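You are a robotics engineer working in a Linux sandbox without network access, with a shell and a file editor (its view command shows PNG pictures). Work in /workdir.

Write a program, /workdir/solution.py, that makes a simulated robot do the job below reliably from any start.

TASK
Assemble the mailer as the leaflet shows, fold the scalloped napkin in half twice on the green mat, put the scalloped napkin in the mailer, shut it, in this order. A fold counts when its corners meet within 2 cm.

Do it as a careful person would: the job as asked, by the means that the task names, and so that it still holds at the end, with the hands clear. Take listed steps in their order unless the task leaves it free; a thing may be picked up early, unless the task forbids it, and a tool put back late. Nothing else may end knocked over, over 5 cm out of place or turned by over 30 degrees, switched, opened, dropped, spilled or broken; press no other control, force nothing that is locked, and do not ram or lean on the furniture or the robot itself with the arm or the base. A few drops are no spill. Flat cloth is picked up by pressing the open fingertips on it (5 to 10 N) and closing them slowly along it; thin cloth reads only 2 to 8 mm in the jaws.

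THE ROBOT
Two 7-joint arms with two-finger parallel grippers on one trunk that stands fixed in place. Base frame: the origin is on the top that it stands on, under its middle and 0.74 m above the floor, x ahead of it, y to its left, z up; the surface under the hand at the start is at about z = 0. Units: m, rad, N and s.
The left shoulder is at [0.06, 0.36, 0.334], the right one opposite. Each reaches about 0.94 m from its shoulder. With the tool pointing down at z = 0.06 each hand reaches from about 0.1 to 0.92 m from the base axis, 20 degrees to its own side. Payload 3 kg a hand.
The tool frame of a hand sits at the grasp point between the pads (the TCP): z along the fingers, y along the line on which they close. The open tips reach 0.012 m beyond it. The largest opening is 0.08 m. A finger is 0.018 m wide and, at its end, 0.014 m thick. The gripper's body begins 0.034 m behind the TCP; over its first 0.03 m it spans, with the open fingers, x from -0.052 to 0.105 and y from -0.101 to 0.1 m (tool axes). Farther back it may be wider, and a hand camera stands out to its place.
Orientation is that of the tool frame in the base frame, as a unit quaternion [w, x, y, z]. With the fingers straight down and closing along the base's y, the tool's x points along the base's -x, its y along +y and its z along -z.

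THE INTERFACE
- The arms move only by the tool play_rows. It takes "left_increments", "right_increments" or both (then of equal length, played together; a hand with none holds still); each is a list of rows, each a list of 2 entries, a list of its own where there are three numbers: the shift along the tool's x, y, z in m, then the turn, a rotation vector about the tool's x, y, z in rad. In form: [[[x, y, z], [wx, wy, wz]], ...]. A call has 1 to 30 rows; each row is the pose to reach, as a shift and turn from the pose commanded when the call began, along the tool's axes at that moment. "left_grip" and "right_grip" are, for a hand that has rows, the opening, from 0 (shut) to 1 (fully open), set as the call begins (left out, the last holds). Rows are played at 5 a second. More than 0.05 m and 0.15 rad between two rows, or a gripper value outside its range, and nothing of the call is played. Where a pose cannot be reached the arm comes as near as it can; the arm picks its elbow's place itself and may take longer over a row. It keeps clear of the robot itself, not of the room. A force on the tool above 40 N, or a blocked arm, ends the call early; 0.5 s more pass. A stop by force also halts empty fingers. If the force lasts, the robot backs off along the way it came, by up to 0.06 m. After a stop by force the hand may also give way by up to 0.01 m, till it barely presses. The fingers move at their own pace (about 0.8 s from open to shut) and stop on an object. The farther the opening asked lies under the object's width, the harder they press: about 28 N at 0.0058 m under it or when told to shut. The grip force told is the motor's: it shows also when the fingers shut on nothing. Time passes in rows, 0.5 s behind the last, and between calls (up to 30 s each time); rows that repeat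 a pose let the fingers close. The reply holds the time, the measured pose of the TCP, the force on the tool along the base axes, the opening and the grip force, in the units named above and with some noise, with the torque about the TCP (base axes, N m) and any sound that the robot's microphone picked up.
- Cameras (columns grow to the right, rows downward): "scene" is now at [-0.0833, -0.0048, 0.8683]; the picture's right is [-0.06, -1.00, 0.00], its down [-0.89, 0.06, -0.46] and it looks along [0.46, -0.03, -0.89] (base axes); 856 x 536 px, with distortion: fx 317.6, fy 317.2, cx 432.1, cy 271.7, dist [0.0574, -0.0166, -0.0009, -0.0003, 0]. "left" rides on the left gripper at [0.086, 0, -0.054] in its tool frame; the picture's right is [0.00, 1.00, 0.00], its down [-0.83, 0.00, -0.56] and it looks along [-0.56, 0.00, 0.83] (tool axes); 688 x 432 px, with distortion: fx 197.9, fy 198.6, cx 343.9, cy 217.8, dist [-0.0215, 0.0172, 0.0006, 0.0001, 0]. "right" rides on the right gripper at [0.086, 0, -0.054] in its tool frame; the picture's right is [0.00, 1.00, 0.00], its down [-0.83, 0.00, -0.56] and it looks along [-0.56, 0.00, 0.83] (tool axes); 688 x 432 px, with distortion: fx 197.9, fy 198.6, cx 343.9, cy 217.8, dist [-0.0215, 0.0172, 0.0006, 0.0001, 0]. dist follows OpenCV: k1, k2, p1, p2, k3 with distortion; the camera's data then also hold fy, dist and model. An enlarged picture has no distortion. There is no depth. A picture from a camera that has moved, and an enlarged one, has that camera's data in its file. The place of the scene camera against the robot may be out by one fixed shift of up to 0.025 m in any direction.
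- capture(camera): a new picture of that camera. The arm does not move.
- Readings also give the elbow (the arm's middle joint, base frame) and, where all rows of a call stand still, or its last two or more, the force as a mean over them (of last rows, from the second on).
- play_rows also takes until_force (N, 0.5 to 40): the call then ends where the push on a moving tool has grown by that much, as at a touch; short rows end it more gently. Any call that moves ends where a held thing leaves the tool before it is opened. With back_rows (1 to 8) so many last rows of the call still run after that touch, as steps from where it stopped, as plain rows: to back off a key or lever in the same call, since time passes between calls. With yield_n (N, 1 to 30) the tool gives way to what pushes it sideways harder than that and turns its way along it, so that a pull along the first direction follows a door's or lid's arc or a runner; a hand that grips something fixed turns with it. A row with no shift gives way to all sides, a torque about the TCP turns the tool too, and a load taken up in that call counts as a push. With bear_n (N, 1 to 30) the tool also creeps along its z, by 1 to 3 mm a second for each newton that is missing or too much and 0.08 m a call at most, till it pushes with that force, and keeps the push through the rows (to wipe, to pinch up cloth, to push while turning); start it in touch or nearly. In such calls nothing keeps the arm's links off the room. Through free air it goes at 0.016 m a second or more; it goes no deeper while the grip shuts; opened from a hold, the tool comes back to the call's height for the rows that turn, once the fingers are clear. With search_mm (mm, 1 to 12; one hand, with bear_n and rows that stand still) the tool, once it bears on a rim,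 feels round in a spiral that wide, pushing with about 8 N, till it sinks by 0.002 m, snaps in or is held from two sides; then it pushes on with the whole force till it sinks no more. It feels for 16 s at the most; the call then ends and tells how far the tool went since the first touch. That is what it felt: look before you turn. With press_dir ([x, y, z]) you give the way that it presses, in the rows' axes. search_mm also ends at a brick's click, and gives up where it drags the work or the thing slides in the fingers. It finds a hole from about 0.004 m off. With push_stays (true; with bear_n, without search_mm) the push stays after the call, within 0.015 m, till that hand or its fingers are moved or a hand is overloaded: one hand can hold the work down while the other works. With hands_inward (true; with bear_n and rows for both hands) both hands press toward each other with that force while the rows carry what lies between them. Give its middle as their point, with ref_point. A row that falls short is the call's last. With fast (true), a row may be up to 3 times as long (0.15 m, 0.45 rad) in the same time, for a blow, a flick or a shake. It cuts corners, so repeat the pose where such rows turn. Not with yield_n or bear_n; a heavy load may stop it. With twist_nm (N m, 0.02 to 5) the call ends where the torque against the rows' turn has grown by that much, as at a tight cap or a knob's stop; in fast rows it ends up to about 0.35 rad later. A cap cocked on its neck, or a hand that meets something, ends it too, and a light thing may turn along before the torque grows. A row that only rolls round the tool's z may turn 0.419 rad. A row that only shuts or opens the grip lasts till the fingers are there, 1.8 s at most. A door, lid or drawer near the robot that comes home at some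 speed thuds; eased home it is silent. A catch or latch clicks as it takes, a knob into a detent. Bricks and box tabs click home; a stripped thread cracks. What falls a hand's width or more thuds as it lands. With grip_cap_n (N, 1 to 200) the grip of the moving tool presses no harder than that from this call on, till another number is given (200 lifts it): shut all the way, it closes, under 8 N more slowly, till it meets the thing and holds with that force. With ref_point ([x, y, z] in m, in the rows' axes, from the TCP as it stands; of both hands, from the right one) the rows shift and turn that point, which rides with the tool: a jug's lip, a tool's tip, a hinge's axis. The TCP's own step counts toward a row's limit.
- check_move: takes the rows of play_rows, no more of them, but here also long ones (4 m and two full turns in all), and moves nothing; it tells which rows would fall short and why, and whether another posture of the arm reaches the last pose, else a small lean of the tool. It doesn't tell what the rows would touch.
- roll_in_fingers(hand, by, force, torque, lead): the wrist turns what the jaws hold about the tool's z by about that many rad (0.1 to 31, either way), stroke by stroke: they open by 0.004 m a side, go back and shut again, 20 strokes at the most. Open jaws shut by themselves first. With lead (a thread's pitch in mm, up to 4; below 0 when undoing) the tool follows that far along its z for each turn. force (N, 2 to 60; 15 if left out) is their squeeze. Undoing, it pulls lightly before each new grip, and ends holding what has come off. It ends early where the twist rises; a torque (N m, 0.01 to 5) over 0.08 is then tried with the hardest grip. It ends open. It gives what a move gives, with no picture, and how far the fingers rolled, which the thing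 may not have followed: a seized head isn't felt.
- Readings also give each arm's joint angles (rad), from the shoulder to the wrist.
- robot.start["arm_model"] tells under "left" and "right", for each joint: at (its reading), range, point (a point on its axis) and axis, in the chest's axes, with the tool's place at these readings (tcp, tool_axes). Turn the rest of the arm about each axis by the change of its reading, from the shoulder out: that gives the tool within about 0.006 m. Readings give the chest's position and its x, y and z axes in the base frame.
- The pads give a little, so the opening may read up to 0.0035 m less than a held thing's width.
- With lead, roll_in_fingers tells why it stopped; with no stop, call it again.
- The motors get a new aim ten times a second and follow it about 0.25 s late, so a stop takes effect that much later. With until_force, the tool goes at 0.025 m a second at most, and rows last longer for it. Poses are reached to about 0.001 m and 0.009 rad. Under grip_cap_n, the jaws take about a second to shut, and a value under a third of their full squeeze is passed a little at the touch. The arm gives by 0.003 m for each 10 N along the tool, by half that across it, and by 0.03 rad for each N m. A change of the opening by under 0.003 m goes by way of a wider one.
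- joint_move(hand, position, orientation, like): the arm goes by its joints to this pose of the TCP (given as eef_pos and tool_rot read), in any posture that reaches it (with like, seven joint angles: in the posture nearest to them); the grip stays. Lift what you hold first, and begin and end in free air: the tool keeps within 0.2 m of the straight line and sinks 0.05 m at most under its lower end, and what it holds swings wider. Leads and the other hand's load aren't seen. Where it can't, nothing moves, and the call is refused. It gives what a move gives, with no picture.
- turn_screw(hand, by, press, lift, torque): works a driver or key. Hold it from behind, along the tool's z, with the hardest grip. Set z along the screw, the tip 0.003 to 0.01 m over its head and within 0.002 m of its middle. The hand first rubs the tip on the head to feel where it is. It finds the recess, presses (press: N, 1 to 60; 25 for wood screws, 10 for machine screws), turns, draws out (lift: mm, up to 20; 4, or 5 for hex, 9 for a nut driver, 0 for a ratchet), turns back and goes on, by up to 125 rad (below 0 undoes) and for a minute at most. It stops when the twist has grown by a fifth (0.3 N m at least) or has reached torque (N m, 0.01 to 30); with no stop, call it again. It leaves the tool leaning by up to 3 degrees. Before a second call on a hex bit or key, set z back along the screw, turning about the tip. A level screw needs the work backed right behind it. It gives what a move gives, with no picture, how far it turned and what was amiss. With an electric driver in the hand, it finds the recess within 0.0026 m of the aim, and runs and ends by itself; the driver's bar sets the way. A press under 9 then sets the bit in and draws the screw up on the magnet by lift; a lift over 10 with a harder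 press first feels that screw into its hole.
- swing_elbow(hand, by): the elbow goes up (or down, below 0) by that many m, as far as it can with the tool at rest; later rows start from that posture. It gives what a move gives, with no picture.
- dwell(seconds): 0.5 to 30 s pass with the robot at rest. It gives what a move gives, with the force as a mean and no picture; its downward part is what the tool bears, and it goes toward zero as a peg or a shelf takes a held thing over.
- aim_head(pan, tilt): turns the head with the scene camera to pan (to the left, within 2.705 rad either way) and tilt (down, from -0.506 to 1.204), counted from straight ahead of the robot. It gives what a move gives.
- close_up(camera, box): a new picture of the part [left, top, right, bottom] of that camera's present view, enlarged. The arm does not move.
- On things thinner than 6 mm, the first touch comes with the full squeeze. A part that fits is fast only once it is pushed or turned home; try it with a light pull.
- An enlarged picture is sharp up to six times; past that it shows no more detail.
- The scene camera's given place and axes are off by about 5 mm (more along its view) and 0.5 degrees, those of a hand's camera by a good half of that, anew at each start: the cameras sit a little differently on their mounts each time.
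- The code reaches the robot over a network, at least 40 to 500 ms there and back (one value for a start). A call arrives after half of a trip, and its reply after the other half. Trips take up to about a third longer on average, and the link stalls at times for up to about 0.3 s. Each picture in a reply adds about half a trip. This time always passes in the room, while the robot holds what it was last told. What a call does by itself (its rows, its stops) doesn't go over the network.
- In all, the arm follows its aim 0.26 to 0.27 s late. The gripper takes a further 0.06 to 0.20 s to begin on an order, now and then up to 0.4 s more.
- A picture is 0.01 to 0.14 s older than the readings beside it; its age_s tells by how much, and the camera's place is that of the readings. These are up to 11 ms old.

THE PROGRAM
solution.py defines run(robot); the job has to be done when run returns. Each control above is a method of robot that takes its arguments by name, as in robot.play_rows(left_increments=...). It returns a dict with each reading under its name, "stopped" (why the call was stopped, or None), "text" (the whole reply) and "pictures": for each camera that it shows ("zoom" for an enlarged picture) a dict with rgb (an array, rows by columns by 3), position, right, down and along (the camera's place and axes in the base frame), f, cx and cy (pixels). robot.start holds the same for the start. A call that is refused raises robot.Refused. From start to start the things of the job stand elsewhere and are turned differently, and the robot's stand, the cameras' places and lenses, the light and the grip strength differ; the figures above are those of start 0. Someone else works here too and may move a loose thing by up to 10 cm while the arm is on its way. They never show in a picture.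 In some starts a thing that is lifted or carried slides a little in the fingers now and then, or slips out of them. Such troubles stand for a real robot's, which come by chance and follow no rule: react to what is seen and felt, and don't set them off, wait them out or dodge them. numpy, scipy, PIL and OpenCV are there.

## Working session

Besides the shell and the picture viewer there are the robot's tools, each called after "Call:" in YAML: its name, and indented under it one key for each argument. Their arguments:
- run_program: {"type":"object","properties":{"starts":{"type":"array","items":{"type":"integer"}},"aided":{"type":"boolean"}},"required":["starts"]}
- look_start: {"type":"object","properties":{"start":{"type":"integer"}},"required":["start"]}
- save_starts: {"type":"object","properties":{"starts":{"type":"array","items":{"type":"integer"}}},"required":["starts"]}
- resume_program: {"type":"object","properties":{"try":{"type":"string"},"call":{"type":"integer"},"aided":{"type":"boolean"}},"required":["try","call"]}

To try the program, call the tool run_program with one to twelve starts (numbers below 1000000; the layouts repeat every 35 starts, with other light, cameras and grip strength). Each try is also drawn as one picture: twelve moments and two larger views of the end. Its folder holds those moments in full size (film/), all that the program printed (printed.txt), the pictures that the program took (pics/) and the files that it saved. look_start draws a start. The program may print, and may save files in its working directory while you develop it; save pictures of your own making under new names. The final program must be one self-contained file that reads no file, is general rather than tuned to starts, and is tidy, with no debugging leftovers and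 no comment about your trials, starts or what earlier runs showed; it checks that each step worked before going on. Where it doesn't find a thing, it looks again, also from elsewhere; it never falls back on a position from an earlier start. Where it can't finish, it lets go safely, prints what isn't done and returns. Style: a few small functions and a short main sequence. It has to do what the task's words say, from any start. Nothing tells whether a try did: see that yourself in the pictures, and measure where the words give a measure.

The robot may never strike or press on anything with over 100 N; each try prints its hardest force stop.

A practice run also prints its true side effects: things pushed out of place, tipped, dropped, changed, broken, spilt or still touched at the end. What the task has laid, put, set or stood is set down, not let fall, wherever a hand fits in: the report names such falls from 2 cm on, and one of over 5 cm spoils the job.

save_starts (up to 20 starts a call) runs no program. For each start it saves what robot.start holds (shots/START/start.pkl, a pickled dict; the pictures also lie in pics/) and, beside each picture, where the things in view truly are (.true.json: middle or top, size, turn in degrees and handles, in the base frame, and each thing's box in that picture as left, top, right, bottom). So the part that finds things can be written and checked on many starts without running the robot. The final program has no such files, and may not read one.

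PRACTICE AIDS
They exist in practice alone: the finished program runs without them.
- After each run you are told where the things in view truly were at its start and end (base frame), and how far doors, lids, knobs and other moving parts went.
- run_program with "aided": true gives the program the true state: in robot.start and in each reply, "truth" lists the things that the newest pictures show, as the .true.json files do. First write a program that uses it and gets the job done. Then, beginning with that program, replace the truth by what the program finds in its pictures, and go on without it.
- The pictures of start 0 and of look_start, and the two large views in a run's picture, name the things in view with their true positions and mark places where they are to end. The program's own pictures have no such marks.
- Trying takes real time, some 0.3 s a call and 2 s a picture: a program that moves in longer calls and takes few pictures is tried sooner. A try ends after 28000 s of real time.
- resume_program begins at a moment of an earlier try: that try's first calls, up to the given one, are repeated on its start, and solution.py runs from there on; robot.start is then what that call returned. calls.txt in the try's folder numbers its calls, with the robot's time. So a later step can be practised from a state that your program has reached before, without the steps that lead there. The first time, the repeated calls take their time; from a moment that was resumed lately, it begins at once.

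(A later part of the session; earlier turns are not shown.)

```bash
cd /workdir; cat src/core.py src/card.py
```

```text
import cv2
import numpy as np
from scipy.spatial.transform import Rotation

HANDS = ('left', 'right')
UP = np.array([0., 0., 1.])
TIP = 0.0124          # finger ends beyond the TCP
HALF = 0.0085         # half the width of a finger
THICK = 0.0133        # thickness of a finger end
CARD = 0.003


class Failed(Exception):
    """A step that could not be completed."""


# ---------------------------------------------------------------- geometry

def vec(*values):
    return np.array(values, float)


def sin(degrees):
    return np.sin(np.radians(degrees))


def cos(degrees):
    return np.cos(np.radians(degrees))


def wrap(degrees):
    return (degrees + 180) % 360 - 180


def heading(v):
    return np.degrees(np.arctan2(v[1], v[0]))


def shift(x=0., y=0., z=0.):
    pose = np.eye(4)
    pose[:3, 3] = x, y, z
    return pose


def spin(axis, degrees, about=(0, 0, 0)):
    pose = np.eye(4)
    pose[:3, :3] = Rotation.from_rotvec(np.radians(degrees) * vec(*axis)).as_matrix()
    pose[:3, 3] = about - pose[:3, :3] @ about
    return pose


def flat(x, y, yaw):
    return shift(x, y) @ spin(UP, yaw)


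def apply(pose, points):
    return np.asarray(points, float) @ pose[:3, :3].T + pose[:3, 3]


def tool(at, facing, lean=0., toward=0., point=(0, 0, 0)):
    """Pose of a hand that has `point` (tool axes, from between the finger ends) at `at`.

    `facing` is the direction of its camera side; the wrist leans by `lean` to `toward`.
    """
    turn = spin((-sin(toward), cos(toward), 0), lean) @ spin(UP, facing) @ np.diag([1., -1, -1, 1])
    return shift(*at) @ turn @ shift(-point[0], -point[1], -point[2] - TIP)


def mirror(pose, side):
    """The same hand pose for the other side of the y axis, when `side` is -1."""
    return np.diag([side, 1, 1, 1.]) @ pose @ np.diag([1, side, 1, 1.])


def between(a, b, t):
    pose = np.eye(4)
    turn = Rotation.from_matrix(a[:3, :3].T @ b[:3, :3]).as_rotvec()
    pose[:3, :3] = a[:3, :3] @ Rotation.from_rotvec(turn * t).as_matrix()
    pose[:3, 3] = a[:3, 3] + t * (b[:3, 3] - a[:3, 3])
    return pose


def gap(a, b):
    turn = Rotation.from_matrix(a[:3, :3].T @ b[:3, :3]).magnitude()
    return np.linalg.norm(a[:3, 3] - b[:3, 3]), turn


# ---------------------------------------------------------------- moving the arms

class Rig:
    """The robot, with the pose that each hand was last told to take."""

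    def __init__(self, robot):
        self.robot = robot
        self.now = robot.start
        self.aim = {hand: self.pose(hand) for hand in HANDS}

    def call(self, control, **arguments):
        reply = getattr(self.robot, control)(**arguments)
        if 'left_eef_pos' in reply:
            self.now = reply
        return reply

    def pose(self, hand):
        w, x, y, z = self.now[hand + '_tool_rot']
        pose = shift(*self.now[hand + '_eef_pos'])
        pose[:3, :3] = Rotation.from_quat([x, y, z, w]).as_matrix()
        return pose

    def force(self, hand):
        return vec(*self.now[hand + '_ft_force'])

    def width(self, hand):
        return self.now[hand + '_gripper_width']

    def move(self, paths, speed=0.2, rate=0.7, rest=0, grip=None, **options):
        """Lead the hands through their lists of poses together; `grip` maps hands to openings."""
        paths = {hand: [self.aim[hand]] + list(path) for hand, path in paths.items()}
        rows = {hand: [] for hand in paths}
        for i in range(max(map(len, paths.values())) - 1):
            legs = {hand: (path[min(i, len(path) - 1)], path[min(i + 1, len(path) - 1)])
                    for hand, path in paths.items()}
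            seconds = max(max(far / speed, turn / rate) for far, turn in (gap(*leg) for leg in legs.values()))
            count = max(1, int(np.ceil(5 * seconds - 0.01)))
            for hand, leg in legs.items():
                rows[hand] += [between(*leg, k / count) for k in range(1, count + 1)]
        rows = {hand: poses + poses[-1:] * rest for hand, poses in rows.items()}
        for first in range(0, max(map(len, rows.values())), 30):
            self.play({hand: poses[first:first + 30] for hand, poses in rows.items()}, grip or {}, options)
            grip = None

    def play(self, rows, grip, options):
        arguments = dict(options)
        for hand, poses in rows.items():
            steps = [np.linalg.inv(self.aim[hand]) @ pose for pose in poses]
            arguments[hand + '_increments'] = [
                [step[:3, 3].tolist(), Rotation.from_matrix(step[:3, :3]).as_rotvec().tolist()] for step in steps]
            if hand in grip:
                arguments[hand + '_grip'] = float(np.clip(grip[hand] / 0.08, 0, 1))
        stopped = self.call('play_rows', **arguments)['stopped']
        if stopped:
            self.aim = {hand: self.pose(hand) for hand in HANDS}
            raise Failed('a move was stopped: %s' % stopped)
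        for hand, poses in rows.items():
            self.aim[hand] = self.pose(hand) if 'bear_n' in options else poses[-1]

    def go(self, hand, *poses, grip=None, **options):
        self.move({hand: poses}, grip=None if grip is None else {hand: grip}, **options)

    def set_grip(self, hand, opening, rest=4):
        self.go(hand, self.aim[hand], grip=opening, rest=rest)

    def press(self, hand, touching, newtons):
        """From just above, come down to the pose `touching` and keep a push there."""
        self.go(hand, shift(z=0.004) @ touching, speed=0.08)
        self.go(hand, shift(z=-0.0005 * newtons) @ touching, speed=0.01, rest=1)


# ---------------------------------------------------------------- the mailer
# Mailer frame: origin on the table under the middle of the base, x to its right, y to its lid.

WALL_Y = 0.0865       # front and back creases
WALL = 0.0475         # height of the front wall
LID_REACH = 0.2575    # from the back crease to the edge of the tuck


def both_halves(half):
    return half + [(-x, y) for x, y in half[::-1]]


def card_panels():
    """Panel name: parent, a point of its crease, the way it runs from there, flat outline."""
    panels = {
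        'base': (None, (0, 0), (1, 0), both_halves([(.098, -.0865), (.098, .0865)])),
        'front': ('base', (0, -.0865), (0, -1), both_halves([(.095, -.0865), (.095, -.134), (.0105, -.134),
                                                            (.0074, -.1266), (.001, -.1235)])[::-1]),
        'back': ('base', (0, .0865), (0, 1), both_halves([(.095, .0865), (.095, .1346)])),
        'lid': ('back', (0, .1346), (0, 1), both_halves([(.087, .1346), (.087, .3043)])),
        'tuck': ('lid', (0, .3043), (0, 1), both_halves([(.082, .3043), (.082, .322), (.079, .333),
                                                        (.071, .341), (.06, .344)]))}
    ear = [(.095, .0885), (.173, .0895), (.177, .094), (.177, .116), (.152, .128), (.095, .132)]
    sided = {
        'front ear': ('front', .095, [(x, -y) for x, y in ear]),
        'back ear': ('back', .095, ear),
        'outer': ('base', .098, [(.098, -.0865), (.1463, -.0865), (.1463, .0865), (.098, .0865)]),
        'top': ('outer', .1463, [(.1463, -.083), (.153, -.083), (.153, .083), (.1463, .083)]),
        'inner': ('top', .153, [(.153, -.083), (.1985, -.0805), (.1985, -.062), (.2015, -.06), (.2015, -.032),
                                (.1985, -.03), (.1985, .03), (.2015, .032), (.2015, .06), (.1985, .062),
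                                (.1985, .0805), (.153, .083)]),
        'wing': ('lid', .087, [(.087, .137), (.095, .141), (.107, .158), (.119, .185), (.1255, .208),
                               (.1255, .283), (.087, .296)])}
    for side in (1, -1):
        for name, (parent, crease, outline) in sided.items():
            panels[name, side] = (parent if parent in panels else (parent, side), (side * crease, 0), (side, 0),
                                  [(side * x, y) for x, y in outline])
    return panels


PANELS = card_panels()


def panel_poses(box, folds):
    """Where each panel has been taken from its flat place, with the creases at the angles `folds`."""
    poses = {None: box}
    for name, (parent, crease, way, _) in PANELS.items():
        poses[name] = poses[parent] @ spin((way[1], -way[0], 0), folds.get(name, 0), (*crease, CARD / 2))
    return poses


def card_points(box, folds, above=-1.):
    """Points spread over the card, leaving out those lower than `above`."""
    points = []
    for name, pose in panel_poses(box, folds).items():
        if name:
            rim = np.array(PANELS[name][3])
            rim = np.concatenate([np.linspace(a, b, int(np.linalg.norm(b - a) / 0.03) + 1, endpoint=False)
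                                  for a, b in zip(rim, np.roll(rim, -1, 0))])
            spread = np.concatenate([rim, (rim[::2] + rim.mean(0)) / 2, [rim.mean(0)]])
            points.append(apply(pose, np.c_[spread, np.full(len(spread), CARD / 2)]))
    points = np.concatenate(points)
    points = points[points[:, 2] > above]
    return points[np.unique(np.round(points / 0.012), axis=0, return_index=True)[1]]
```

```bash
cd /workdir; cat src/plan.py src/box.py
```

```text
# ---------------------------------------------------------------- reach and clearance

BACK_WALL, SIDE_WALL = 0.38, 0.83     # from the middle of the mat
MAT = 0.158                           # half its size
CLEAR = 0.03


class Arm:
    """Kinematics of one arm, for many postures at once."""

    def __init__(self, start, hand):
        model, chest = start['arm_model'][hand], vec(*start['chest position'])
        self.side = 1 if hand == 'left' else -1
        self.zero = vec(*model['at'])
        self.low, self.high = np.transpose(model['range'])
        self.points = model['point'] + chest
        self.axes = model['axis'] / np.linalg.norm(model['axis'], axis=1, keepdims=True)
        self.tool = shift(*(model['tcp'] + chest))
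        self.tool[:3, :3] = Rotation.from_matrix(np.transpose(model['tool_axes'])).as_matrix()
        self.inward = -self.side * np.sign(self.forward(np.array([[0, 0, 0, 1.5, 0, 1.5, 0]]))[2][5, 0, 1])

    def forward(self, q):
        """Tool poses, and a point and the direction of every joint axis."""
        pose, points, axes = np.tile(np.eye(4), (len(q), 1, 1)), [], []
        for point, axis, angle in zip(self.points, self.axes, (q - self.zero).T):
            points.append(pose[:, :3] @ np.r_[point, 1])
            axes.append(pose[:, :3, :3] @ axis)
            joint = np.tile(np.eye(4), (len(q), 1, 1))
            joint[:, :3, :3] = Rotation.from_rotvec(np.outer(angle, axis)).as_matrix()
            joint[:, :3, 3] = point - joint[:, :3, :3] @ point
            pose = pose @ joint
        return pose @ self.tool, np.array(points), np.array(axes)

    def solve(self, q, goals, rounds=4, upright=0.02):
        """Postures near `q` that reach the goals, and by how much they miss them."""
        low, high = self.low + 0.02, self.high - 0.02
        for left in range(rounds, -1, -1):
            pose, points, axes = self.forward(q)
            turn = Rotation.from_matrix(goals[:, :3, :3] @ pose[:, :3, :3].transpose(0, 2, 1)).as_rotvec()
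            error = np.c_[goals[:, :3, 3] - pose[:, :3, 3], 0.3 * turn]
            if not left:
                return q, np.linalg.norm(error, axis=1)
            slope = np.concatenate([np.cross(axes, pose[:, :3, 3] - points), 0.3 * axes], 2).transpose(1, 2, 0)
            eased = (slope * np.clip(np.minimum(q - low, high - q) / 0.3, 0.02, 1)[:, None]).transpose(0, 2, 1)
            inverse = eased @ np.linalg.inv(slope @ eased + 1e-4 * np.eye(6))
            drift = 0.3 * (np.maximum(0, 0.5 - q + low) - np.maximum(0, 0.5 - high + q))
            drift[:, 2] -= upright * q[:, 2]
            step = (inverse @ error[..., None] + (left > 2) * (np.eye(7) - inverse @ slope) @ drift[..., None])[..., 0]
            q = np.clip(q + step / np.maximum(1, abs(step).max(1, keepdims=True) / 0.3), low, high)

    def reach(self, goals):
        """Elbow-up postures for the goals, found afresh."""
        wrist = goals[:, :3, 3] - 0.2 * goals[:, :3, 2] - self.points[0]
        q = np.tile([0, 0.3, 0, 2.2, 0, 0.64, 0], (len(goals), 1))
        q[:, 0] = np.arctan2(wrist[:, 1], wrist[:, 0]) * np.sign(self.axes[0, 2])
        pose, _, axes = self.forward(q)
        roll = np.radians(facing_of(goals) - facing_of(pose)) * np.sign(axes[6, :, 2])
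        middle = (self.low[6] + self.high[6]) / 2
        q[:, 6] = (roll - middle + np.pi) % (2 * np.pi) - np.pi + middle
        return self.solve(np.clip(q, self.low + 0.05, self.high - 0.05), goals, 14, 0.1)[0]

    def balls(self, q):
        """The arm as balls (x, y, z, radius): 4 column, 4 upper arm, 13 forearm, 15 hand, 2 fingers."""
        pose, p, a = self.forward(q)
        bulge = p[5] + 0.075 * self.inward * a[5]

        def hand(x, y, z):
            return pose[:, :3] @ (x, y, z, 1)
        links = [(p[0] - 0.22 * UP, p[0], .085, 4), (p[1], p[2], .075, 4),
                 (p[3] - .055 * a[3], p[3] + .055 * a[3], .065, 2), (bulge + .4 * (p[3] - p[5]), bulge, .05, 3),
                 (p[3], p[4], .065, 6), (p[5] - .03 * a[5], p[5] + .03 * a[5], .06, 2),
                 (hand(0, 0, -.25), hand(0, 0, -.12), .052, 4), (hand(.085, 0, -.068),) * 2 + (.022, 1),
                 (hand(-.02, -.075, -.061), hand(-.02, .075, -.061), .027, 5),
                 (hand(.01, -.075, -.061), hand(.01, .075, -.061), .027, 5),
                 (hand(0, -.04, 0), hand(0, .04, 0), .012, 2)]
        return np.stack([np.c_[start + t * (end - start), np.full(len(q), radius)]
                         for start, end, radius, count in links for t in np.linspace(0, 1, count)], 1)


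def facing_of(poses):
    """Direction of the camera side of hands, as it would be if they stood upright."""
    x, z = poses[..., :3, 0], poses[..., :3, 2]
    x = x - x[..., 2:] * (z - UP) / (z[..., 2:] - 1)
    return np.degrees(np.arctan2(x[..., 1], x[..., 0]))


def as_balls(points):
    return np.concatenate([points, np.zeros(points.shape[:-1] + (1,))], -1)


def apart(a, b):
    """Least gap between two sets of balls, for each of many cases."""
    centres = a[..., :, None, :3].astype('f4') - b[..., None, :, :3].astype('f4')
    gaps = np.sqrt(np.einsum('...i,...i', centres, centres)) - a[..., :, None, 3] - b[..., None, :, 3]
    return gaps.min((-1, -2), initial=1.)


def room_gap(rig, balls):
    x, y, z, radius = np.moveaxis(balls, -1, 0)
    front, end = rig.leaflet
    leaflet = np.linalg.norm(np.maximum(0, [0.93 * (front + 0.4 * z - x), end - y, z - 0.265]), axis=0) + 0.01
    return (np.min([rig.mat[0] + BACK_WALL - x, y - rig.mat[1] + SIDE_WALL - 0.015, leaflet], 0) - radius).min(-1)


def arm_gap(rig, hand, q, miss):
    """How much an arm in the postures `q` has to spare, and its balls."""
    arm = rig.arms[hand]
    balls = arm.balls(q)
    pole = np.hypot(balls[:, 8:, 0] + 0.05, balls[:, 8:, 1]) - balls[:, 8:, 3]
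    return np.min([np.where(miss > 0.004, -miss, 1), 0.4 * np.minimum(q - arm.low, arm.high - q).min(1) - 0.01,
                   apart(balls[:, 19:], balls[:, :5]), room_gap(rig, balls[:, 8:]), pole.min(1)], 0), balls


def posture(rig, hand):
    return np.array([rig.now[hand + '_joint angles']])


def other(hand):
    return HANDS[hand == 'left']


def routes(rig, hand, goal):
    """Ways up, across and down to `goal`, with the wrist rolling the way that it can."""
    arm, start = rig.arms[hand], rig.aim[hand]
    ways = [heading(pose[:3, 3] - 0.2 * pose[:3, 2] - arm.points[0]) for pose in (start, goal)]
    rolls = [wrap(facing_of(pose) - way - 180 + 45 * arm.side) for pose, way in zip((start, goal), ways)]
    half_turn = (rolls[1] - rolls[0] + wrap(ways[1] - ways[0])) / 2
    found = []
    for height in (0.085, 0.15, 0.24, 0.32):
        up, down = (shift(z=max(0., height - pose[2, 3])) @ pose for pose in (start, goal))
        middle = between(up, down, 0.5)
        middle = middle @ spin(UP, wrap(facing_of(middle) - facing_of(start) - half_turn))
        for x, y in ((0, 0), (.1, 0), (-.1, 0), (0, .1), (0, -.1), (.2, 0), (-.2, 0), (0, .2), (0, -.2)):
            found.append([start, up, shift(x, y) @ middle, down, goal])
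    return found


def best_route(rig, hand, goal):
    """The shortest route that keeps clear of things, and how much it has to spare."""
    found = routes(rig, hand, goal)
    card = as_balls(card_points(rig.box, rig.folds, 0.02))
    neighbour = rig.arms[other(hand)].balls(posture(rig, other(hand)))[0]
    q, spare = np.repeat(posture(rig, hand), len(found), 0), np.ones(len(found))
    for leg, count in enumerate((3, 7, 7, 3)):
        for t in np.linspace(0, 1, count + 1)[1:]:
            q, miss = rig.arms[hand].solve(q, np.array([between(*way[leg:leg + 2], t) for way in found]), 5, 0.005)
            room, balls = arm_gap(rig, hand, q, miss)
            near = apart(balls[:, 8:] if leg in (1, 2) else balls[:, 8:-12], card) + 0.01
            spare = np.min([spare, room, near, apart(balls[:, 8:], neighbour) + 0.01], 0)
    lengths = [np.linalg.norm(np.diff(np.array(way)[:, :3, 3], axis=0), axis=1).sum() for way in found]
    best = np.argmin(lengths + 30 * np.maximum(0, CLEAR - spare))
    return found[best][1:], spare[best]


def travel(rig, hand, goal, grip=None):
    if isinstance(rig, Rehearsal):
        return rig.jump(hand, goal)
    way, spare = best_route(rig, hand, goal)
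    rig.spare = spare
    rig.go(hand, *way, grip=grip)


class Rehearsal(Rig):
    """Stands in for the robot and notes the poses that a step asks for, in the mailer's frame."""

    def __init__(self, folds):
        self.box, self.folds = np.eye(4), dict(folds)
        self.aim, self.moments = {}, []

    def call(self, control, **arguments):
        pass

    def jump(self, hand, goal):
        self.aim[hand] = goal
        self.moments.append((hand, goal, True, dict(self.folds)))

    def move(self, paths, *_, **__):
        for hand, path in paths.items():
            for pose in path:
                far, turn = gap(pose, [moment[1] for moment in self.moments if moment[0] == hand][-1])
                if far > 0.04 or turn > 0.3:
                    self.moments.append((hand, pose, False, dict(self.folds)))
            self.aim[hand] = path[-1]


def card_gap(rig, places, folds):
    """How far the card stays from the mat, the room and the right arm's foot, at each of `places`."""
    points = as_balls(card_points(np.eye(4), folds) @ places[:, :3, :3].transpose(0, 2, 1) + places[:, None, :3, 3])
    x, y, z = points[..., 0], points[..., 1], points[..., 2]
    mat = np.maximum(np.maximum(abs(x - rig.mat[0]), abs(y - rig.mat[1])) - MAT, z - 0.01) + CLEAR
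    foot = np.maximum(x - 0.15, abs(y + 0.36) - 0.09) + 0.015
    return np.minimum(np.minimum(mat, foot).min(1), room_gap(rig, points) + 0.01)


def step_gap(rig, step, places):
    """How much there is to spare when `step` is done with the mailer at each of `places`."""
    trial = Rehearsal(rig.folds)
    step(trial)
    spare, q, balls = card_gap(rig, places, rig.folds), {}, {}
    for hand, pose, afresh, folds in trial.moments:
        arm, goals = rig.arms[hand], places @ pose
        q[hand], miss = arm.solve(arm.reach(goals) if afresh else q[hand], goals, 5)
        room, balls[hand] = arm_gap(rig, hand, q[hand], miss)
        links = balls[hand][:, 8:21].copy()
        links[..., :3] = (links[..., :3] - places[:, None, :3, 3]) @ places[:, :3, :3]
        spare = np.min([spare, room, apart(links, as_balls(card_points(np.eye(4), folds, 0.1))) + 0.015], 0)
        if len(balls) == 2:
            spare = np.minimum(spare, apart(balls['left'][:, 8:], balls['right'][:, 4:]) + 0.025)
    return spare


def best_place(rig, step, handling):
    """Where the mailer should stand for `step`; None if it may stay. `handling` is how it gets there."""
    here = step_gap(rig, step, rig.box[None])[0]
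    if here >= CLEAR:
        return None
    places = np.array([flat(x, rig.mat[1] - y, yaw) for x in np.arange(0.28, 0.56, 0.025)
                       for y in np.arange(0.27, 0.6, 0.025) for yaw in range(170, 321, 10)])
    places = places[card_gap(rig, places, rig.folds) > 0.01]
    places = places[step_gap(rig, handling, places) > 0.01]
    spare = step_gap(rig, step, places)
    rig.spare = here, spare.max()
    if spare.max() < here + 0.008:
        return None
    effort = [np.dot(gap(rig.box, place), (0.02, 0.003)) for place in places]
    return places[np.argmax(np.minimum(spare, CLEAR + 0.015) - effort)]


# ---------------------------------------------------------------- assembling the mailer

def sweep(start, end, step=6):
    return np.linspace(start, end, int(abs(end - start) / step) + 2)


def hand_of(side):
    return 'right' if side > 0 else 'left'


def hold_down(rig, hand, touching, newtons=14, opening=0.08):
    travel(rig, hand, shift(z=0.015) @ touching, opening)
    rig.press(hand, touching, newtons)


def hold_side(rig, side):
    hold_down(rig, hand_of(side), rig.box @ mirror(tool((0.189, -0.005, CARD), 0), side))


def let_up(rig, hand, height=0.06):
    rig.go(hand, shift(z=0.008) @ rig.aim[hand], speed=0.03)
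    rig.go(hand, shift(z=height) @ rig.aim[hand])


def take_front_wall(rig, x=-0.075):
    """Grip the front wall upright with the left hand."""
    def at(y, z):
        return rig.box @ tool((x, -WALL_Y + y, z), 180, 10, 180)
    travel(rig, 'left', at(-0.01, 0.06), grip=0.08)
    rig.go('left', at(-0.01, 0.013), speed=0.08)
    rig.go('left', at(0, 0.013), grip=0.06, speed=0.02)
    rig.go('left', at(0, 0.013), grip=0.03, rest=1)
    rig.set_grip('left', 0, rest=4)


def release(rig, hand, opening=0.08, back=0.05):
    rig.set_grip(hand, opening)
    rig.go(hand, rig.aim[hand] @ shift(z=-back), speed=0.1)


def slide_box(rig, hand, target):
    held = np.linalg.inv(rig.box) @ rig.aim[hand]
    rig.go(hand, *[between(rig.box, target, t) @ held for t in np.linspace(0, 1, 9)[1:]], speed=0.08, rate=0.5, rest=1)
    rig.box = target


def edge_pose(first, second, lean=0., overlap=0.):
    """Open fingers at a flap's edge (frame: y into the flap); each is given as (advance, height)."""
    (y1, z1), (y2, z2) = first, second
    span = 0.08 + THICK
    return (shift(0, (y1 + y2) / 2, (z1 + z2) / 2 + 0.07 * abs(z1 - z2))
            @ spin(UP, np.degrees((y1 - y2) / span))
            @ spin((0, -1, 0), np.degrees((z1 - z2) / span))
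            @ tool((0, 0, 0), -90, lean, -90, (-HALF, 0, -overlap)))


def walk_edge_up(rig, hand, edge, load=0.0035, high=0.015):
    """Get the edge of a flat flap onto the faces of the fingers; returns the edge frame as felt.

    One finger lifts the edge by friction, the other stays on the table and takes it over.
    """
    start = shift(z=-0.0002) @ edge @ edge_pose((-0.004, 0), (-0.008, 0))
    travel(rig, hand, shift(z=0.02) @ start, grip=0.08)
    rig.go(hand, start, speed=0.025, rest=1)
    inward = edge[:3, 1]
    rig.go(hand, start, rest=8, bear_n=4, press_dir=(start[:3, :3].T @ inward).tolist())
    edge = edge @ shift(y=(rig.aim[hand] - start)[:3, 3] @ inward - 0.004)
    for steps in ([((load - 0.0005, 0), (-0.004, 0))],
                  [((load, high), (-0.004, 0))],
                  [((load, high), (0, 0)), ((load, high), (load, 0)), ((load - 0.002, high), (load + 0.0007, 0)),
                   ((-0.002, high), (load + 0.0007, 0))],
                  [((-0.002, 0), (load + 0.0007, 0)), ((load, 0), (load, 0))]):
        rig.go(hand, *[edge @ edge_pose(*step) for step in steps], speed=0.01, rate=0.2, rest=2)
    rig.go(hand, *[edge @ edge_pose((load, high), (load, high), lean, (high - 2 * HALF * sin(lean)) / cos(lean))
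                   for lean in (8, 16, 24, 32)], rest=2)
    return edge


def raise_front_wall(rig):
    hold_down(rig, 'right', rig.box @ tool((0, 0.04, CARD + 0.0533 * sin(5.5)), 180, 5.5, 90), 18)
    edge = walk_edge_up(rig, 'left', rig.box @ flat(0, -WALL_Y - WALL, 0))
    arc = [(WALL * (1 - cos(t)) + 0.0035, 0.012 + WALL * sin(t)) for t in (10, 18, 26, 35, 50, 70, 90)]
    rig.go('left', *[edge @ edge_pose(p, p, 35, 0.007) for p in arc], speed=0.02, rate=0.3, rest=2)
    rig.go('left', shift(*-0.045 * edge[:3, 1]) @ rig.aim['left'], speed=0.04)
    rig.folds['front'] = 48
    let_up(rig, 'right')


def lid_arc(box, start, end):
    """Poses of a hand behind the lid that take it from one slope to another."""
    poses = []
    for slope in sweep(start, end):
        r = LID_REACH - np.interp(slope, (15, 30, 60, 112, 135, 155), (0.004, 0.01, 0.02, 0.03, 0.11, 0.14))
        lean = np.interp(slope, (15, 45, 100, 130, 155), (5, 12, 20, 20, 15))
        poses.append(box @ tool((0, WALL_Y + r * cos(slope), r * sin(slope)), 90, lean, 90, (-HALF, 0, 0)))
    return poses


def raise_back_wall(rig, angle=72):
    """Break the back crease by swinging the base up round it, then lift the wall by the lid."""
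    def swung(start, end):
        return [rig.box @ shift(0, 2 * WALL_Y - 0.171 * cos(t) - 0.002 * (1 - sin(t)), 0.171 * sin(t)) @ held
                for t in sweep(start, end)]
    hold_down(rig, 'right', rig.box @ tool((0.08, 0.11, CARD + 0.002), 90, 28, 68, (HALF, 0, 0)), 15, 0)
    take_front_wall(rig)
    held = np.linalg.inv(rig.box) @ rig.aim['left']
    rig.go('left', *swung(0, angle), speed=0.08, rest=1)
    rig.call('dwell', seconds=3)
    rig.go('left', *swung(angle, 42), speed=0.1)
    rig.go('right', shift(z=0.008) @ rig.aim['right'], speed=0.03)
    rig.go('right', rig.box @ tool((0.06, 0.22, 0.06), 90, 15, 90), rig.box @ tool((0, 0.365, 0.07), 90), grip=0.05)
    rig.go('left', *swung(42, 0), speed=0.1, rest=1)
    rig.go('right', *lid_arc(rig.box, 15, 112), speed=0.12, rest=1)
    rig.call('dwell', seconds=3)
    rig.go('right', *lid_arc(rig.box, 112, 45), speed=0.15)
    rig.folds['back'] = 55
    release(rig, 'left')


def crease_back_wall(rig, angle=155):
    hold_side(rig, -1)
    travel(rig, 'right', lid_arc(rig.box, 42, 42)[0], grip=0.05)
    rig.folds['back'] = 85
    rig.go('right', *lid_arc(rig.box, 42, angle), speed=0.12, rest=1)
    rig.call('dwell', seconds=4)
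    rig.go('right', *lid_arc(rig.box, angle, 70), speed=0.12, rest=1)
    let_up(rig, 'left')


def crease_front_wall(rig, angle=138):
    def pusher(y, z):
        return rig.box @ tool((-0.03, y, z), -90, 10, -90, (-HALF, 0, 0))

    def on_wall(t, r):
        return pusher(-WALL_Y - r * cos(t) - 0.0015 * sin(t), 0.0015 + r * sin(t) - 0.0015 * cos(t))
    hold_side(rig, 1)
    travel(rig, 'left', pusher(-0.14, 0.02), grip=0)
    rig.go('left', *[on_wall(t, 0.046 - t * 0.00008) for t in sweep(36, angle)], speed=0.03, rest=2)
    rig.call('dwell', seconds=4)
    rig.go('left', *[on_wall(t, 0.04) for t in sweep(angle, 60, 15)], pusher(-0.13, 0.04), speed=0.05)
    rig.folds['front'] = 80
    let_up(rig, 'right')


def fold_ear(rig, side, end, angle=150):
    """Fold an ear of the front (`end` -1) or back (1) wall far enough that it stays square."""
    def pusher(t, clear=0.):
        way, normal = vec(cos(t), -end * sin(t), 0), vec(sin(t), end * cos(t), 0)
        facing = -min(max(t, 0), 85) if end > 0 else 0
        pose = tool((0, 0, 0), facing, 22 if end > 0 else 8, facing)
        corners = [pose[:3, :3] @ (x, y * (THICK + 0.2 * z), -z) for x in (-HALF, HALF) for y in (-1, 1)
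                   for z in (0, 0.018)]
        stand_off = CARD / 2 + clear - min(corner @ normal for corner in corners)
        at = vec(0.095, end * WALL_Y, 0.022) + 0.055 * way + stand_off * normal
        return rig.box @ mirror(shift(*at) @ pose, side)
    hand = hand_of(side)
    travel(rig, hand, pusher(-5, 0.012), grip=0)
    rig.go(hand, *[pusher(t) for t in sweep(0, angle, 10)], speed=0.05, rest=1)
    rig.call('dwell', seconds=4)
    rig.go(hand, *[pusher(t) for t in sweep(angle, 70, 10)], speed=0.07)
    rig.go(hand, shift(z=0.06) @ rig.aim[hand])
    rig.folds['back ear' if end > 0 else 'front ear', side] = 88


def fold_ears(rig, side):
    hold_side(rig, -side)
    fold_ear(rig, side, -1)
    fold_ear(rig, side, 1)
    let_up(rig, hand_of(-side))
```

```bash
cd /workdir; cat dev/aid.py dev/f2.py dev/t.py dev/mock.py dev/mk.sh dev/m.py
```

```text
# ---------------------------------------------------------------- dev aids
np.set_printoptions(precision=4,suppress=True,linewidth=200)
SHORT={'front wall':'F','back wall':'B','left front ear':'lfe','right front ear':'rfe','left back ear':'lbe','right back ear':'rbe','left outer wall':'lo','left wall top':'lt','left inner wall':'li','right outer wall':'ro','right wall top':'rt','right inner wall':'ri','lid':'lid','left lid wing':'lw','right lid wing':'rw','tuck flap':'tk'}
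class Dev(Rig):
    verbose=True; spare=None; box=None
    def __init__(s,robot):
        s.T={}; s.n=0; s.shown={}; s.note(robot.start); Rig.__init__(s,robot); s.cams=dict(robot.start.get('pictures') or {})
    def note(s,r):
        for t in r.get('truth') or []: s.T[t['name']]=t
    def call(s,name,**k):
        s.n+=1; r=Rig.call(s,name,**k); s.note(r)
        s.cams.update(r.get('pictures') or {})
        if 'left_elbow' in r and not globals().get('MOCK'):
            import json
            open('joints.jsonl','a').write(json.dumps({k:v for k,v in r.items() if k.startswith(('left_','right_','clock'))})+'\n')
        extra=[l for l in r.get('text','').split('\n') if l and not l.startswith(('clock','left_','right_','chest','head','stops so far','picture','left joints','right joints'))]
        if name in('play_rows','dwell') and (s.verbose or extra):
            import sys
            f=sys._getframe(1)
            while f.f_code.co_name in('play','move','go','set_grip','press','call'): f=f.f_back
            s.show('%s:%d'%(f.f_code.co_name[:9],f.f_lineno-f.f_code.co_firstlineno),[h for h in HANDS if np.linalg.norm(s.force(h))>1.5 or h+'_grip' in k])
            if extra: print('     !!',' | '.join(extra)[:260])
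        return r
    def angle(s,k): return s.T.get('mailer '+{v:k for k,v in SHORT.items()}[k],{'now':0})['now']
    def show(s,tag='',hands=()):
        out=''; m=s.T.get('mailer')
        if m:
            cur={'M':(*np.round(np.array(m['centre'])*1000).astype(int).tolist(),int(m['yaw']),m.get('tilt'))}
            cur.update({v:int(round(s.T['mailer '+k]['now'])) for k,v in SHORT.items() if 'mailer '+k in s.T})
            for k,v in cur.items():
                if (s.shown.get(k)!=v if k=='M' else abs(s.shown.get(k,0)-v)>1): out+=' %s=%s'%(k,str(v).replace(' ','')); s.shown[k]=v
        print('#%d %.0fs %s%s'%(s.n,s.now['clock'],tag,out),*['%s%s w%.0f'%(h[0].upper(),str(np.round(s.force(h)).astype(int).tolist()).replace(' ',''),1000*s.width(h)) for h in hands])
    def free(s,*hands,z=0.03):
        s.move({h:[shift(z=z)@s.aim[h]] for h in hands},rest=2,speed=0.08)
        for h in hands: s.aim[h]=s.pose(h)
    def snap(s,c='scene'): return s.call('capture',camera=c)['pictures'][c]
    def zoom(s,p,size=0.5,c='scene'):
        cam=s.cams.get(c) or s.snap(c)
        P=vec(*p)-cam['position']; z=P@cam['along']; u=(cam['cx']+cam['f']*(P@cam['right'])/z,cam['cy']+cam['f']*(P@cam['down'])/z); w=size/2*cam['f']/z
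        H,W=cam['rgb'].shape[:2]
        return s.call('close_up',camera=c,box=[int(x) for x in (max(0,u[0]-w),max(0,u[1]-w*.7),min(W,u[0]+w),min(H,u[1]+w*.7))])['pictures']['zoom']
    def setup(s,box=None,folds=None):
        s.arms={h:Arm(s.robot.start if 'arm_model' in s.robot.start else START0,h) for h in HANDS}
        s.mat=vec(*s.T['green mat']['top'][:2]); l=s.T.get('mailer leaflet',{'centre':[s.mat[0]+.265,s.mat[1]-.02]})['centre']; s.leaflet=(l[0]-.097,l[1]-.215)
        s.folds=dict(folds or {}); s.box=box
        if box is None or not globals().get('MOCK'): s.truth()
    def truth(s,look=False):
        if globals().get('MOCK') and s.box is not None: return
        if look: s.snap()
        m=s.T['mailer']; s.box=flat(m['centre'][0],m['centre'][1],m['yaw'])
    def park(s,*hands):
        for h in hands or HANDS: travel(s,h,parked(s,h))
    def do(s,step,name=''):
        t=best_place(s,step,take_front_wall); print('==',name,'spare',s.spare,None if t is None else (t[:2,3],heading(t[:,0])%360))
        if t is not None:
            s.park('right'); take_front_wall(s); slide_box(s,'left',t); release(s,'left'); s.truth()
        s.park(); step(s); s.truth()
def parked(rig,hand):
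    return tool((0.3,rig.mat[1]+0.02,0.2),150) if hand=='left' else tool((0.42,max(rig.mat[1]-0.62,-0.55),0.34),200)
_travel=travel
def travel(rig,hand,goal,grip=None):
    _travel(rig,hand,goal,grip)
    if not isinstance(rig,Rehearsal) and rig.spare<0.015: print('     route spare %s %.3f'%(hand,rig.spare),goal[:3,3])
START0={'arm_model': {'left': {'at': [0.21607, -0.05044, 0.10263, 2.11569, 0.00576, 1.076, 0.31625], 'range': [[-2.86234, 2.86234], [-1.72788, 1.72788], [-2.86234, 2.86234], [0.10472, 3.03687], [-2.86234, 2.86234], [-0.57596, 3.12414], [-3.64774, 2.07694]], 'point': [[0.06, 0.36, 0.0], [0.06, 0.36, 0.0], [0.0445, 0.3634, 0.3156], [0.1227, 0.3376, 0.3198], [0.481, 0.22, 0.2101], [0.481, 0.22, 0.2101], [0.5647, 0.1927, 0.1031]], 'axis': [[0.0, 0.0, -1.0], [0.2143, 0.9768, 0.0], [0.0492, -0.0108, -0.9987], [0.3132, 0.9497, 0.0052], [-0.8366, 0.2733, 0.4748], [0.3106, 0.9506, 0.0001], [-0.0001, -0.0001, 1.0]], 'slides': [False, False, False, False, False, False, False], 'tcp': [0.5647, 0.1927, 0.0031], 'tool_axes': [[-1.0, -0.0004, -0.0001], [-0.0004, 1.0, 0.0001], [0.0001, 0.0001, -1.0]]}, 'right': {'at': [0.08412, -0.47927, 0.14434, 2.53457, 0.07522, 1.08333, 0.17663], 'range': [[-2.86234, 2.86234], [-1.72788, 1.72788], [-2.86234, 2.86234], [0.10472, 3.03687], [-2.86234, 2.86234], [-0.57596, 3.12414], [-3.64774, 2.07694]], 'point': [[0.06, -0.36, 0.0], [0.06, -0.36, 0.0], [-0.0852, -0.3722, 0.2804], [-0.014, -0.3543, 0.3181], [0.3568, -0.2817, 0.2109], [0.3568, -0.2817, 0.2109], [0.4434, -0.2662, 0.1039]], 'axis': [[0.0, 0.0, 1.0], [-0.084, 0.9965, 0.0], [-0.4594, -0.0387, 0.8874], [-0.2103, 0.9754, -0.0663], [0.8697, 0.1556, -0.4685], [-0.1761, 0.9844, 0.0], [-0.0001, 0.0, -1.0]], 'slides': [False, False, False, False, False, False, False], 'tcp': [0.4434,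 -0.2662, 0.0039], 'tool_axes': [[-1.0, -0.0004, 0.0001], [-0.0004, 1.0, 0.0], [-0.0001, 0.0, -1.0]]}}, 'chest position': [0.0, -0.0001, 0.334]}
def run(robot):
    r=Dev(robot); r.setup(flat(.37,-.18,220),{'front':48})
    raise_back_wall(r); r.truth()
    r.do(crease_back_wall,'back')
    r.do(crease_front_wall,'front')
    r.do(lambda r:fold_ears(r,-1),'left ears')
    r.do(lambda r:fold_ears(r,1),'right ears')
    r.park(); r.zoom(r.box[:3,3]+UP*0.05,0.6)
"""t.py start... : run solution.py on the mock"""
import sys,io,contextlib; sys.path[:0]=['/workdir','/workdir/dev']
import solution,mock
for st in sys.argv[1:]:
    r=mock.Mock(int(st)); solution.MOCK=r
    o=io.StringIO()
    try:
        with contextlib.redirect_stdout(o): solution.run(r)
    finally: print(*[l for l in o.getvalue().split('\n') if l and l[0]!='#'],sep='\n')
    print(st,r.mat[:2],'%.0fs %d calls'%(r.t,r.calls),*['%s %s %s;'%p for p in r.problems()])
"""Offline robot: follows rows by IK, reports reach and clearances. No contact physics."""
import pickle,json,sys,numpy as np
from scipy.spatial.transform import Rotation as Ro
def rot(a,t):
    K=np.array([[0,-a[2],a[1]],[a[2],0,-a[0]],[-a[1],a[0],0]]); return np.eye(3)+np.sin(t)*K+(1-np.cos(t))*K@K
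class Arm:
    pull=0.003
    def __init__(s,m,chest):
        s.at=np.array(m['at']); s.rng=np.array(m['range']); s.pt=np.array(m['point'])+chest; s.ax=np.array(m['axis']); s.ax/=np.linalg.norm(s.ax,axis=1)[:,None]
        s.T0=np.eye(4); s.T0[:3,3]=np.array(m['tcp'])+chest; s.T0[:3,:3]=Ro.from_matrix(np.array(m['tool_axes']).T).as_matrix(); s.q=s.at.copy(); s.inw=-np.sign(s.pt[0][1])*np.sign(s.fk(np.array([0,0,0,1.5,0,1.5,0.]))[2][5][1])
    def fk(s,q):
        R=np.eye(3); t=np.zeros(3); P=[]; A=[]
        for i in range(7):
            P.append(R@s.pt[i]+t); A.append(R@s.ax[i]); r=rot(s.ax[i],q[i]-s.at[i]); t=t+R@(s.pt[i]-r@s.pt[i]); R=R@r
        T=np.eye(4); T[:3,:3]=R@s.T0[:3,:3]; T[:3,3]=R@s.T0[:3,3]+t
        return T,np.array(P),np.array(A)
    def ik(s,G,n=12):
        q=s.q.copy(); lo,hi=s.rng[:,0]+.02,s.rng[:,1]-.02
        for i in range(n):
            T,P,A=s.fk(q); e=np.r_[G[:3,3]-T[:3,3],0.3*Ro.from_matrix(G[:3,:3]@T[:3,:3].T).as_rotvec()]
            if i>1 and np.linalg.norm(e)<2e-4: break
            J=np.vstack([np.cross(A,T[:3,3]-P).T,0.3*A.T])
            m=np.minimum(q-lo,hi-q); W=np.clip(m/0.3,0.02,1)
            Ji=(J*W).T@np.linalg.inv((J*W)@J.T+1e-4*np.eye(6))
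            g=(np.maximum(0,0.5-(q-lo))-np.maximum(0,0.5-(hi-q)))*0.3; g[2]-=s.pull*q[2]
            q=np.clip(q+np.clip(Ji@e+(np.eye(7)-Ji@J)@g*(i<3),-.3,.3),lo,hi)
        s.q=q; T,P,A=s.fk(q)
        return np.linalg.norm(G[:3,3]-T[:3,3])+0.2*Ro.from_matrix(G[:3,:3]@T[:3,:3].T).magnitude()
    def balls(s):
        T,P,A=s.fk(s.q); z=T[:3,2]; p=T[:3,3]; B=[]
        def seg(a,b,r,n): B.extend([[*(a+(b-a)*t),r] for t in np.linspace(0,1,n)])
        seg(P[0]-[0,0,.22],P[0],.085,4); seg(P[1],P[2],.075,4); seg(P[3]-.055*A[3],P[3]+.055*A[3],.065,2); o=.075*s.inw*A[5]; seg(P[5]+o+.15*(P[3]-P[5])/.39,P[5]+o,.05,3); seg(P[3],P[4],.065,6); seg(P[5]-.03*A[5],P[5]+.03*A[5],.06,2); seg(p-.25*z,p-.12*z,.052,4)
        n=len(B)
        for y in(-.075,-.04,0,.04,.075):
            for x in(-.025,.01): B.append([*(T@[x,y,-.061,1])[:3],.027])
        B.append([*(T@[.085,0,-.068,1])[:3],.022])
        return np.array(B),n
NAMES=['base']*4+['upper']*4+['elbow']*2+['bulge']*3+['fore']*6+['j6']*2+['wrist']*4+['body']*10+['cam']
class Mock:
    class Refused(Exception): pass
    def __init__(s,start,mat=None):
        st=pickle.load(open(f'/workdir/shots/{start}/start.pkl','rb'))
        s.T={t['name']:t for t in json.load(open(f'/workdir/shots/{start}/pics/000_scene.true.json'))['things']}
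        s.mat=np.array(s.T['green mat']['top']); s.leaf=np.array(s.T['mailer leaflet']['centre'])
        s.arm={h:Arm(st['arm_model'][h],np.array([0,0,.334])) for h in('left','right')}
        s.cmd={h:a.T0.copy() for h,a in s.arm.items()}; s.w={h:.08 for h in s.arm}; s.t=0; s.worst={}; s.pair={}; s.calls=0
        s.start=dict(st,**s.reply()); s.start['pictures']=st['pictures']; s.start['truth']=list(s.T.values()); s.extra=None
    def reply(s):
        r={'clock':s.t,'stopped':None,'text':'','pictures':{}}
        for h,T in s.cmd.items():
            q=Ro.from_matrix(T[:3,:3]).as_quat()
            r.update({h+'_eef_pos':T[:3,3].tolist(),h+'_tool_rot':[q[3],*q[:3]],h+'_ft_force':[0,0,0],h+'_torque':[0,0,0],h+'_gripper_width':s.w[h],h+'_joint angles':s.arm[h].q.tolist()})
        return r
    def where(s):
        f=sys._getframe(2)
        while f.f_code.co_name in('play','move','go','set_grip','press','call','play_rows','free'): f=f.f_back
        return '%s:%d'%(f.f_code.co_name,f.f_lineno-f.f_code.co_firstlineno)
    def log(s,w,kind,v):
        if v<s.worst.get((w,kind),9): s.worst[w,kind]=v
    def play_rows(s,**k):
        w=s.where(); base={h:s.cmd[h].copy() for h in s.arm}; n=max(len(k.get(h+'_increments',[])) for h in s.arm); s.calls+=1
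        assert 1<=n<=30
        for i in range(n):
            for h in s.arm:
                rows=k.get(h+'_increments')
                if not rows: continue
                assert len(rows)==n
                D=np.eye(4); D[:3,3]=rows[i][0]; D[:3,:3]=Ro.from_rotvec(rows[i][1]).as_matrix(); G=base[h]@D
                d=np.linalg.inv(s.cmd[h])@G; assert np.linalg.norm(d[:3,3])<=.0501 and Ro.from_matrix(d[:3,:3]).magnitude()<=.1501,(w,d)
                s.cmd[h]=G; a=s.arm[h]; s.log(w,h[0]+' reach',-a.ik(G))
                m=np.minimum(a.q-a.rng[:,0],a.rng[:,1]-a.q); s.log(w,h[0]+' joint%d'%(m.argmin()+1),m.min())
            B={h:a.balls() for h,a in s.arm.items()}
            for h,(b,nb) in B.items():
                if not k.get(h+'_increments'): continue
                c=b[8:]
                s.log(w,h[0]+' backwall',(s.mat[0]+.38-c[:,0]-c[:,3]).min()); s.log(w,h[0]+' rightwall',(b[:,1]-b[:,3]-s.mat[1]+.83).min()); s.log(w,h[0]+' table',(c[:,2]-c[:,3]).min()+.02)
                dx=np.maximum(0,(s.leaf[0]-.097+.4*c[:,2]-c[:,0])*.93); dy=np.maximum(0,abs(c[:,1]-s.leaf[1])-.215); dz=np.maximum(0,c[:,2]-.265)
                s.log(w,h[0]+' leaflet',(np.sqrt(dx*dx+dy*dy+dz*dz)-c[:,3]).min())
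                s.log(w,h[0]+' pole',(np.hypot(c[:,0]+.05,c[:,1])-c[:,3]-.03).min())
                c=b[19:]; o=b[:5]; s.log(w,h[0]+' self',(np.linalg.norm(c[:,None,:3]-o[None,:,:3],axis=2)-c[:,None,3]-o[None,:,3]).min())
                if s.extra is not None: s.extra(s,w,h,b[8:])
            a,b=B['left'][0],B['right'][0]; D=np.linalg.norm(a[:,None,:3]-b[None,:,:3],axis=2)-a[:,None,3]-b[None,:,3]; i,j=np.unravel_index(D.argmin(),D.shape)
            if D.min()<s.worst.get((w,'arms'),9): s.pair[w]=NAMES[i]+'/'+NAMES[j]
            s.log(w,'arms',D.min())
        for h in s.arm:
            if h+'_grip' in k: s.w[h]=max(k[h+'_grip']*.08,.002)
        s.t+=n*.2+.9; return s.reply()
    def dwell(s,seconds): s.t+=seconds+.4; return s.reply()
    def aim_head(s,**k): return s.reply()
    def capture(s,camera): s.t+=.6; return dict(s.reply(),pictures={camera:s.start['pictures'][camera]})
    def close_up(s,camera,box): s.t+=.6; return dict(s.reply(),pictures={'zoom':s.start['pictures'][camera]})
    def problems(s):
        lim=lambda k:-.002 if 'reach' in k else .05 if 'joint' in k else .02
        return [(w,k+(' '+s.pair[w] if k=='arms' else ''),round(v,3)) for (w,k),v in s.worst.items() if v<lim(k)]
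#!/bin/bash
# usage: mk.sh file...  -> solution.py = core + steps + aid + files
cd /workdir; cat src/core.py src/card.py src/plan.py src/box.py dev/aid.py "$@" > solution.py
import sys,glob,re,os
from PIL import Image,ImageDraw
# m.py [run-number] cols width pattern... -> /tmp/a.png
a=sys.argv[1:]
runs=sorted(glob.glob('/workdir/runs/*'),key=lambda d:int(os.path.basename(d).split('_')[0]))
d=runs[-1]
if a[0].startswith('r'):
    d=[r for r in runs if int(os.path.basename(r).split('_')[0])==int(a[0][1:])][0]; a=a[1:]
cols,w=int(a[0]),int(a[1]); fs=[]
for p in a[2:]:
    fs+=sorted(glob.glob(f'{d}/{p}' if '/' in p or p.endswith('.png') else f'{d}/pics/*{p}*.png'))
ims=[Image.open(f).convert('RGB') for f in fs]
ims=[i.resize((w,int(i.height*w/i.width)),Image.LANCZOS) for i in ims]
h=max(i.height for i in ims); W=Image.new('RGB',(cols*w,h*((len(ims)+cols-1)//cols)))
for k,(i,f) in enumerate(zip(ims,fs)):
    i=i.point(lambda v:255*(v/255)**0.75); ImageDraw.Draw(i).text((3,3),os.path.basename(f),fill=(255,255,0)); W.paste(i,((k%cols)*w,(k//cols)*h))
W.save('/tmp/a.png'); print(d,len(fs))
```

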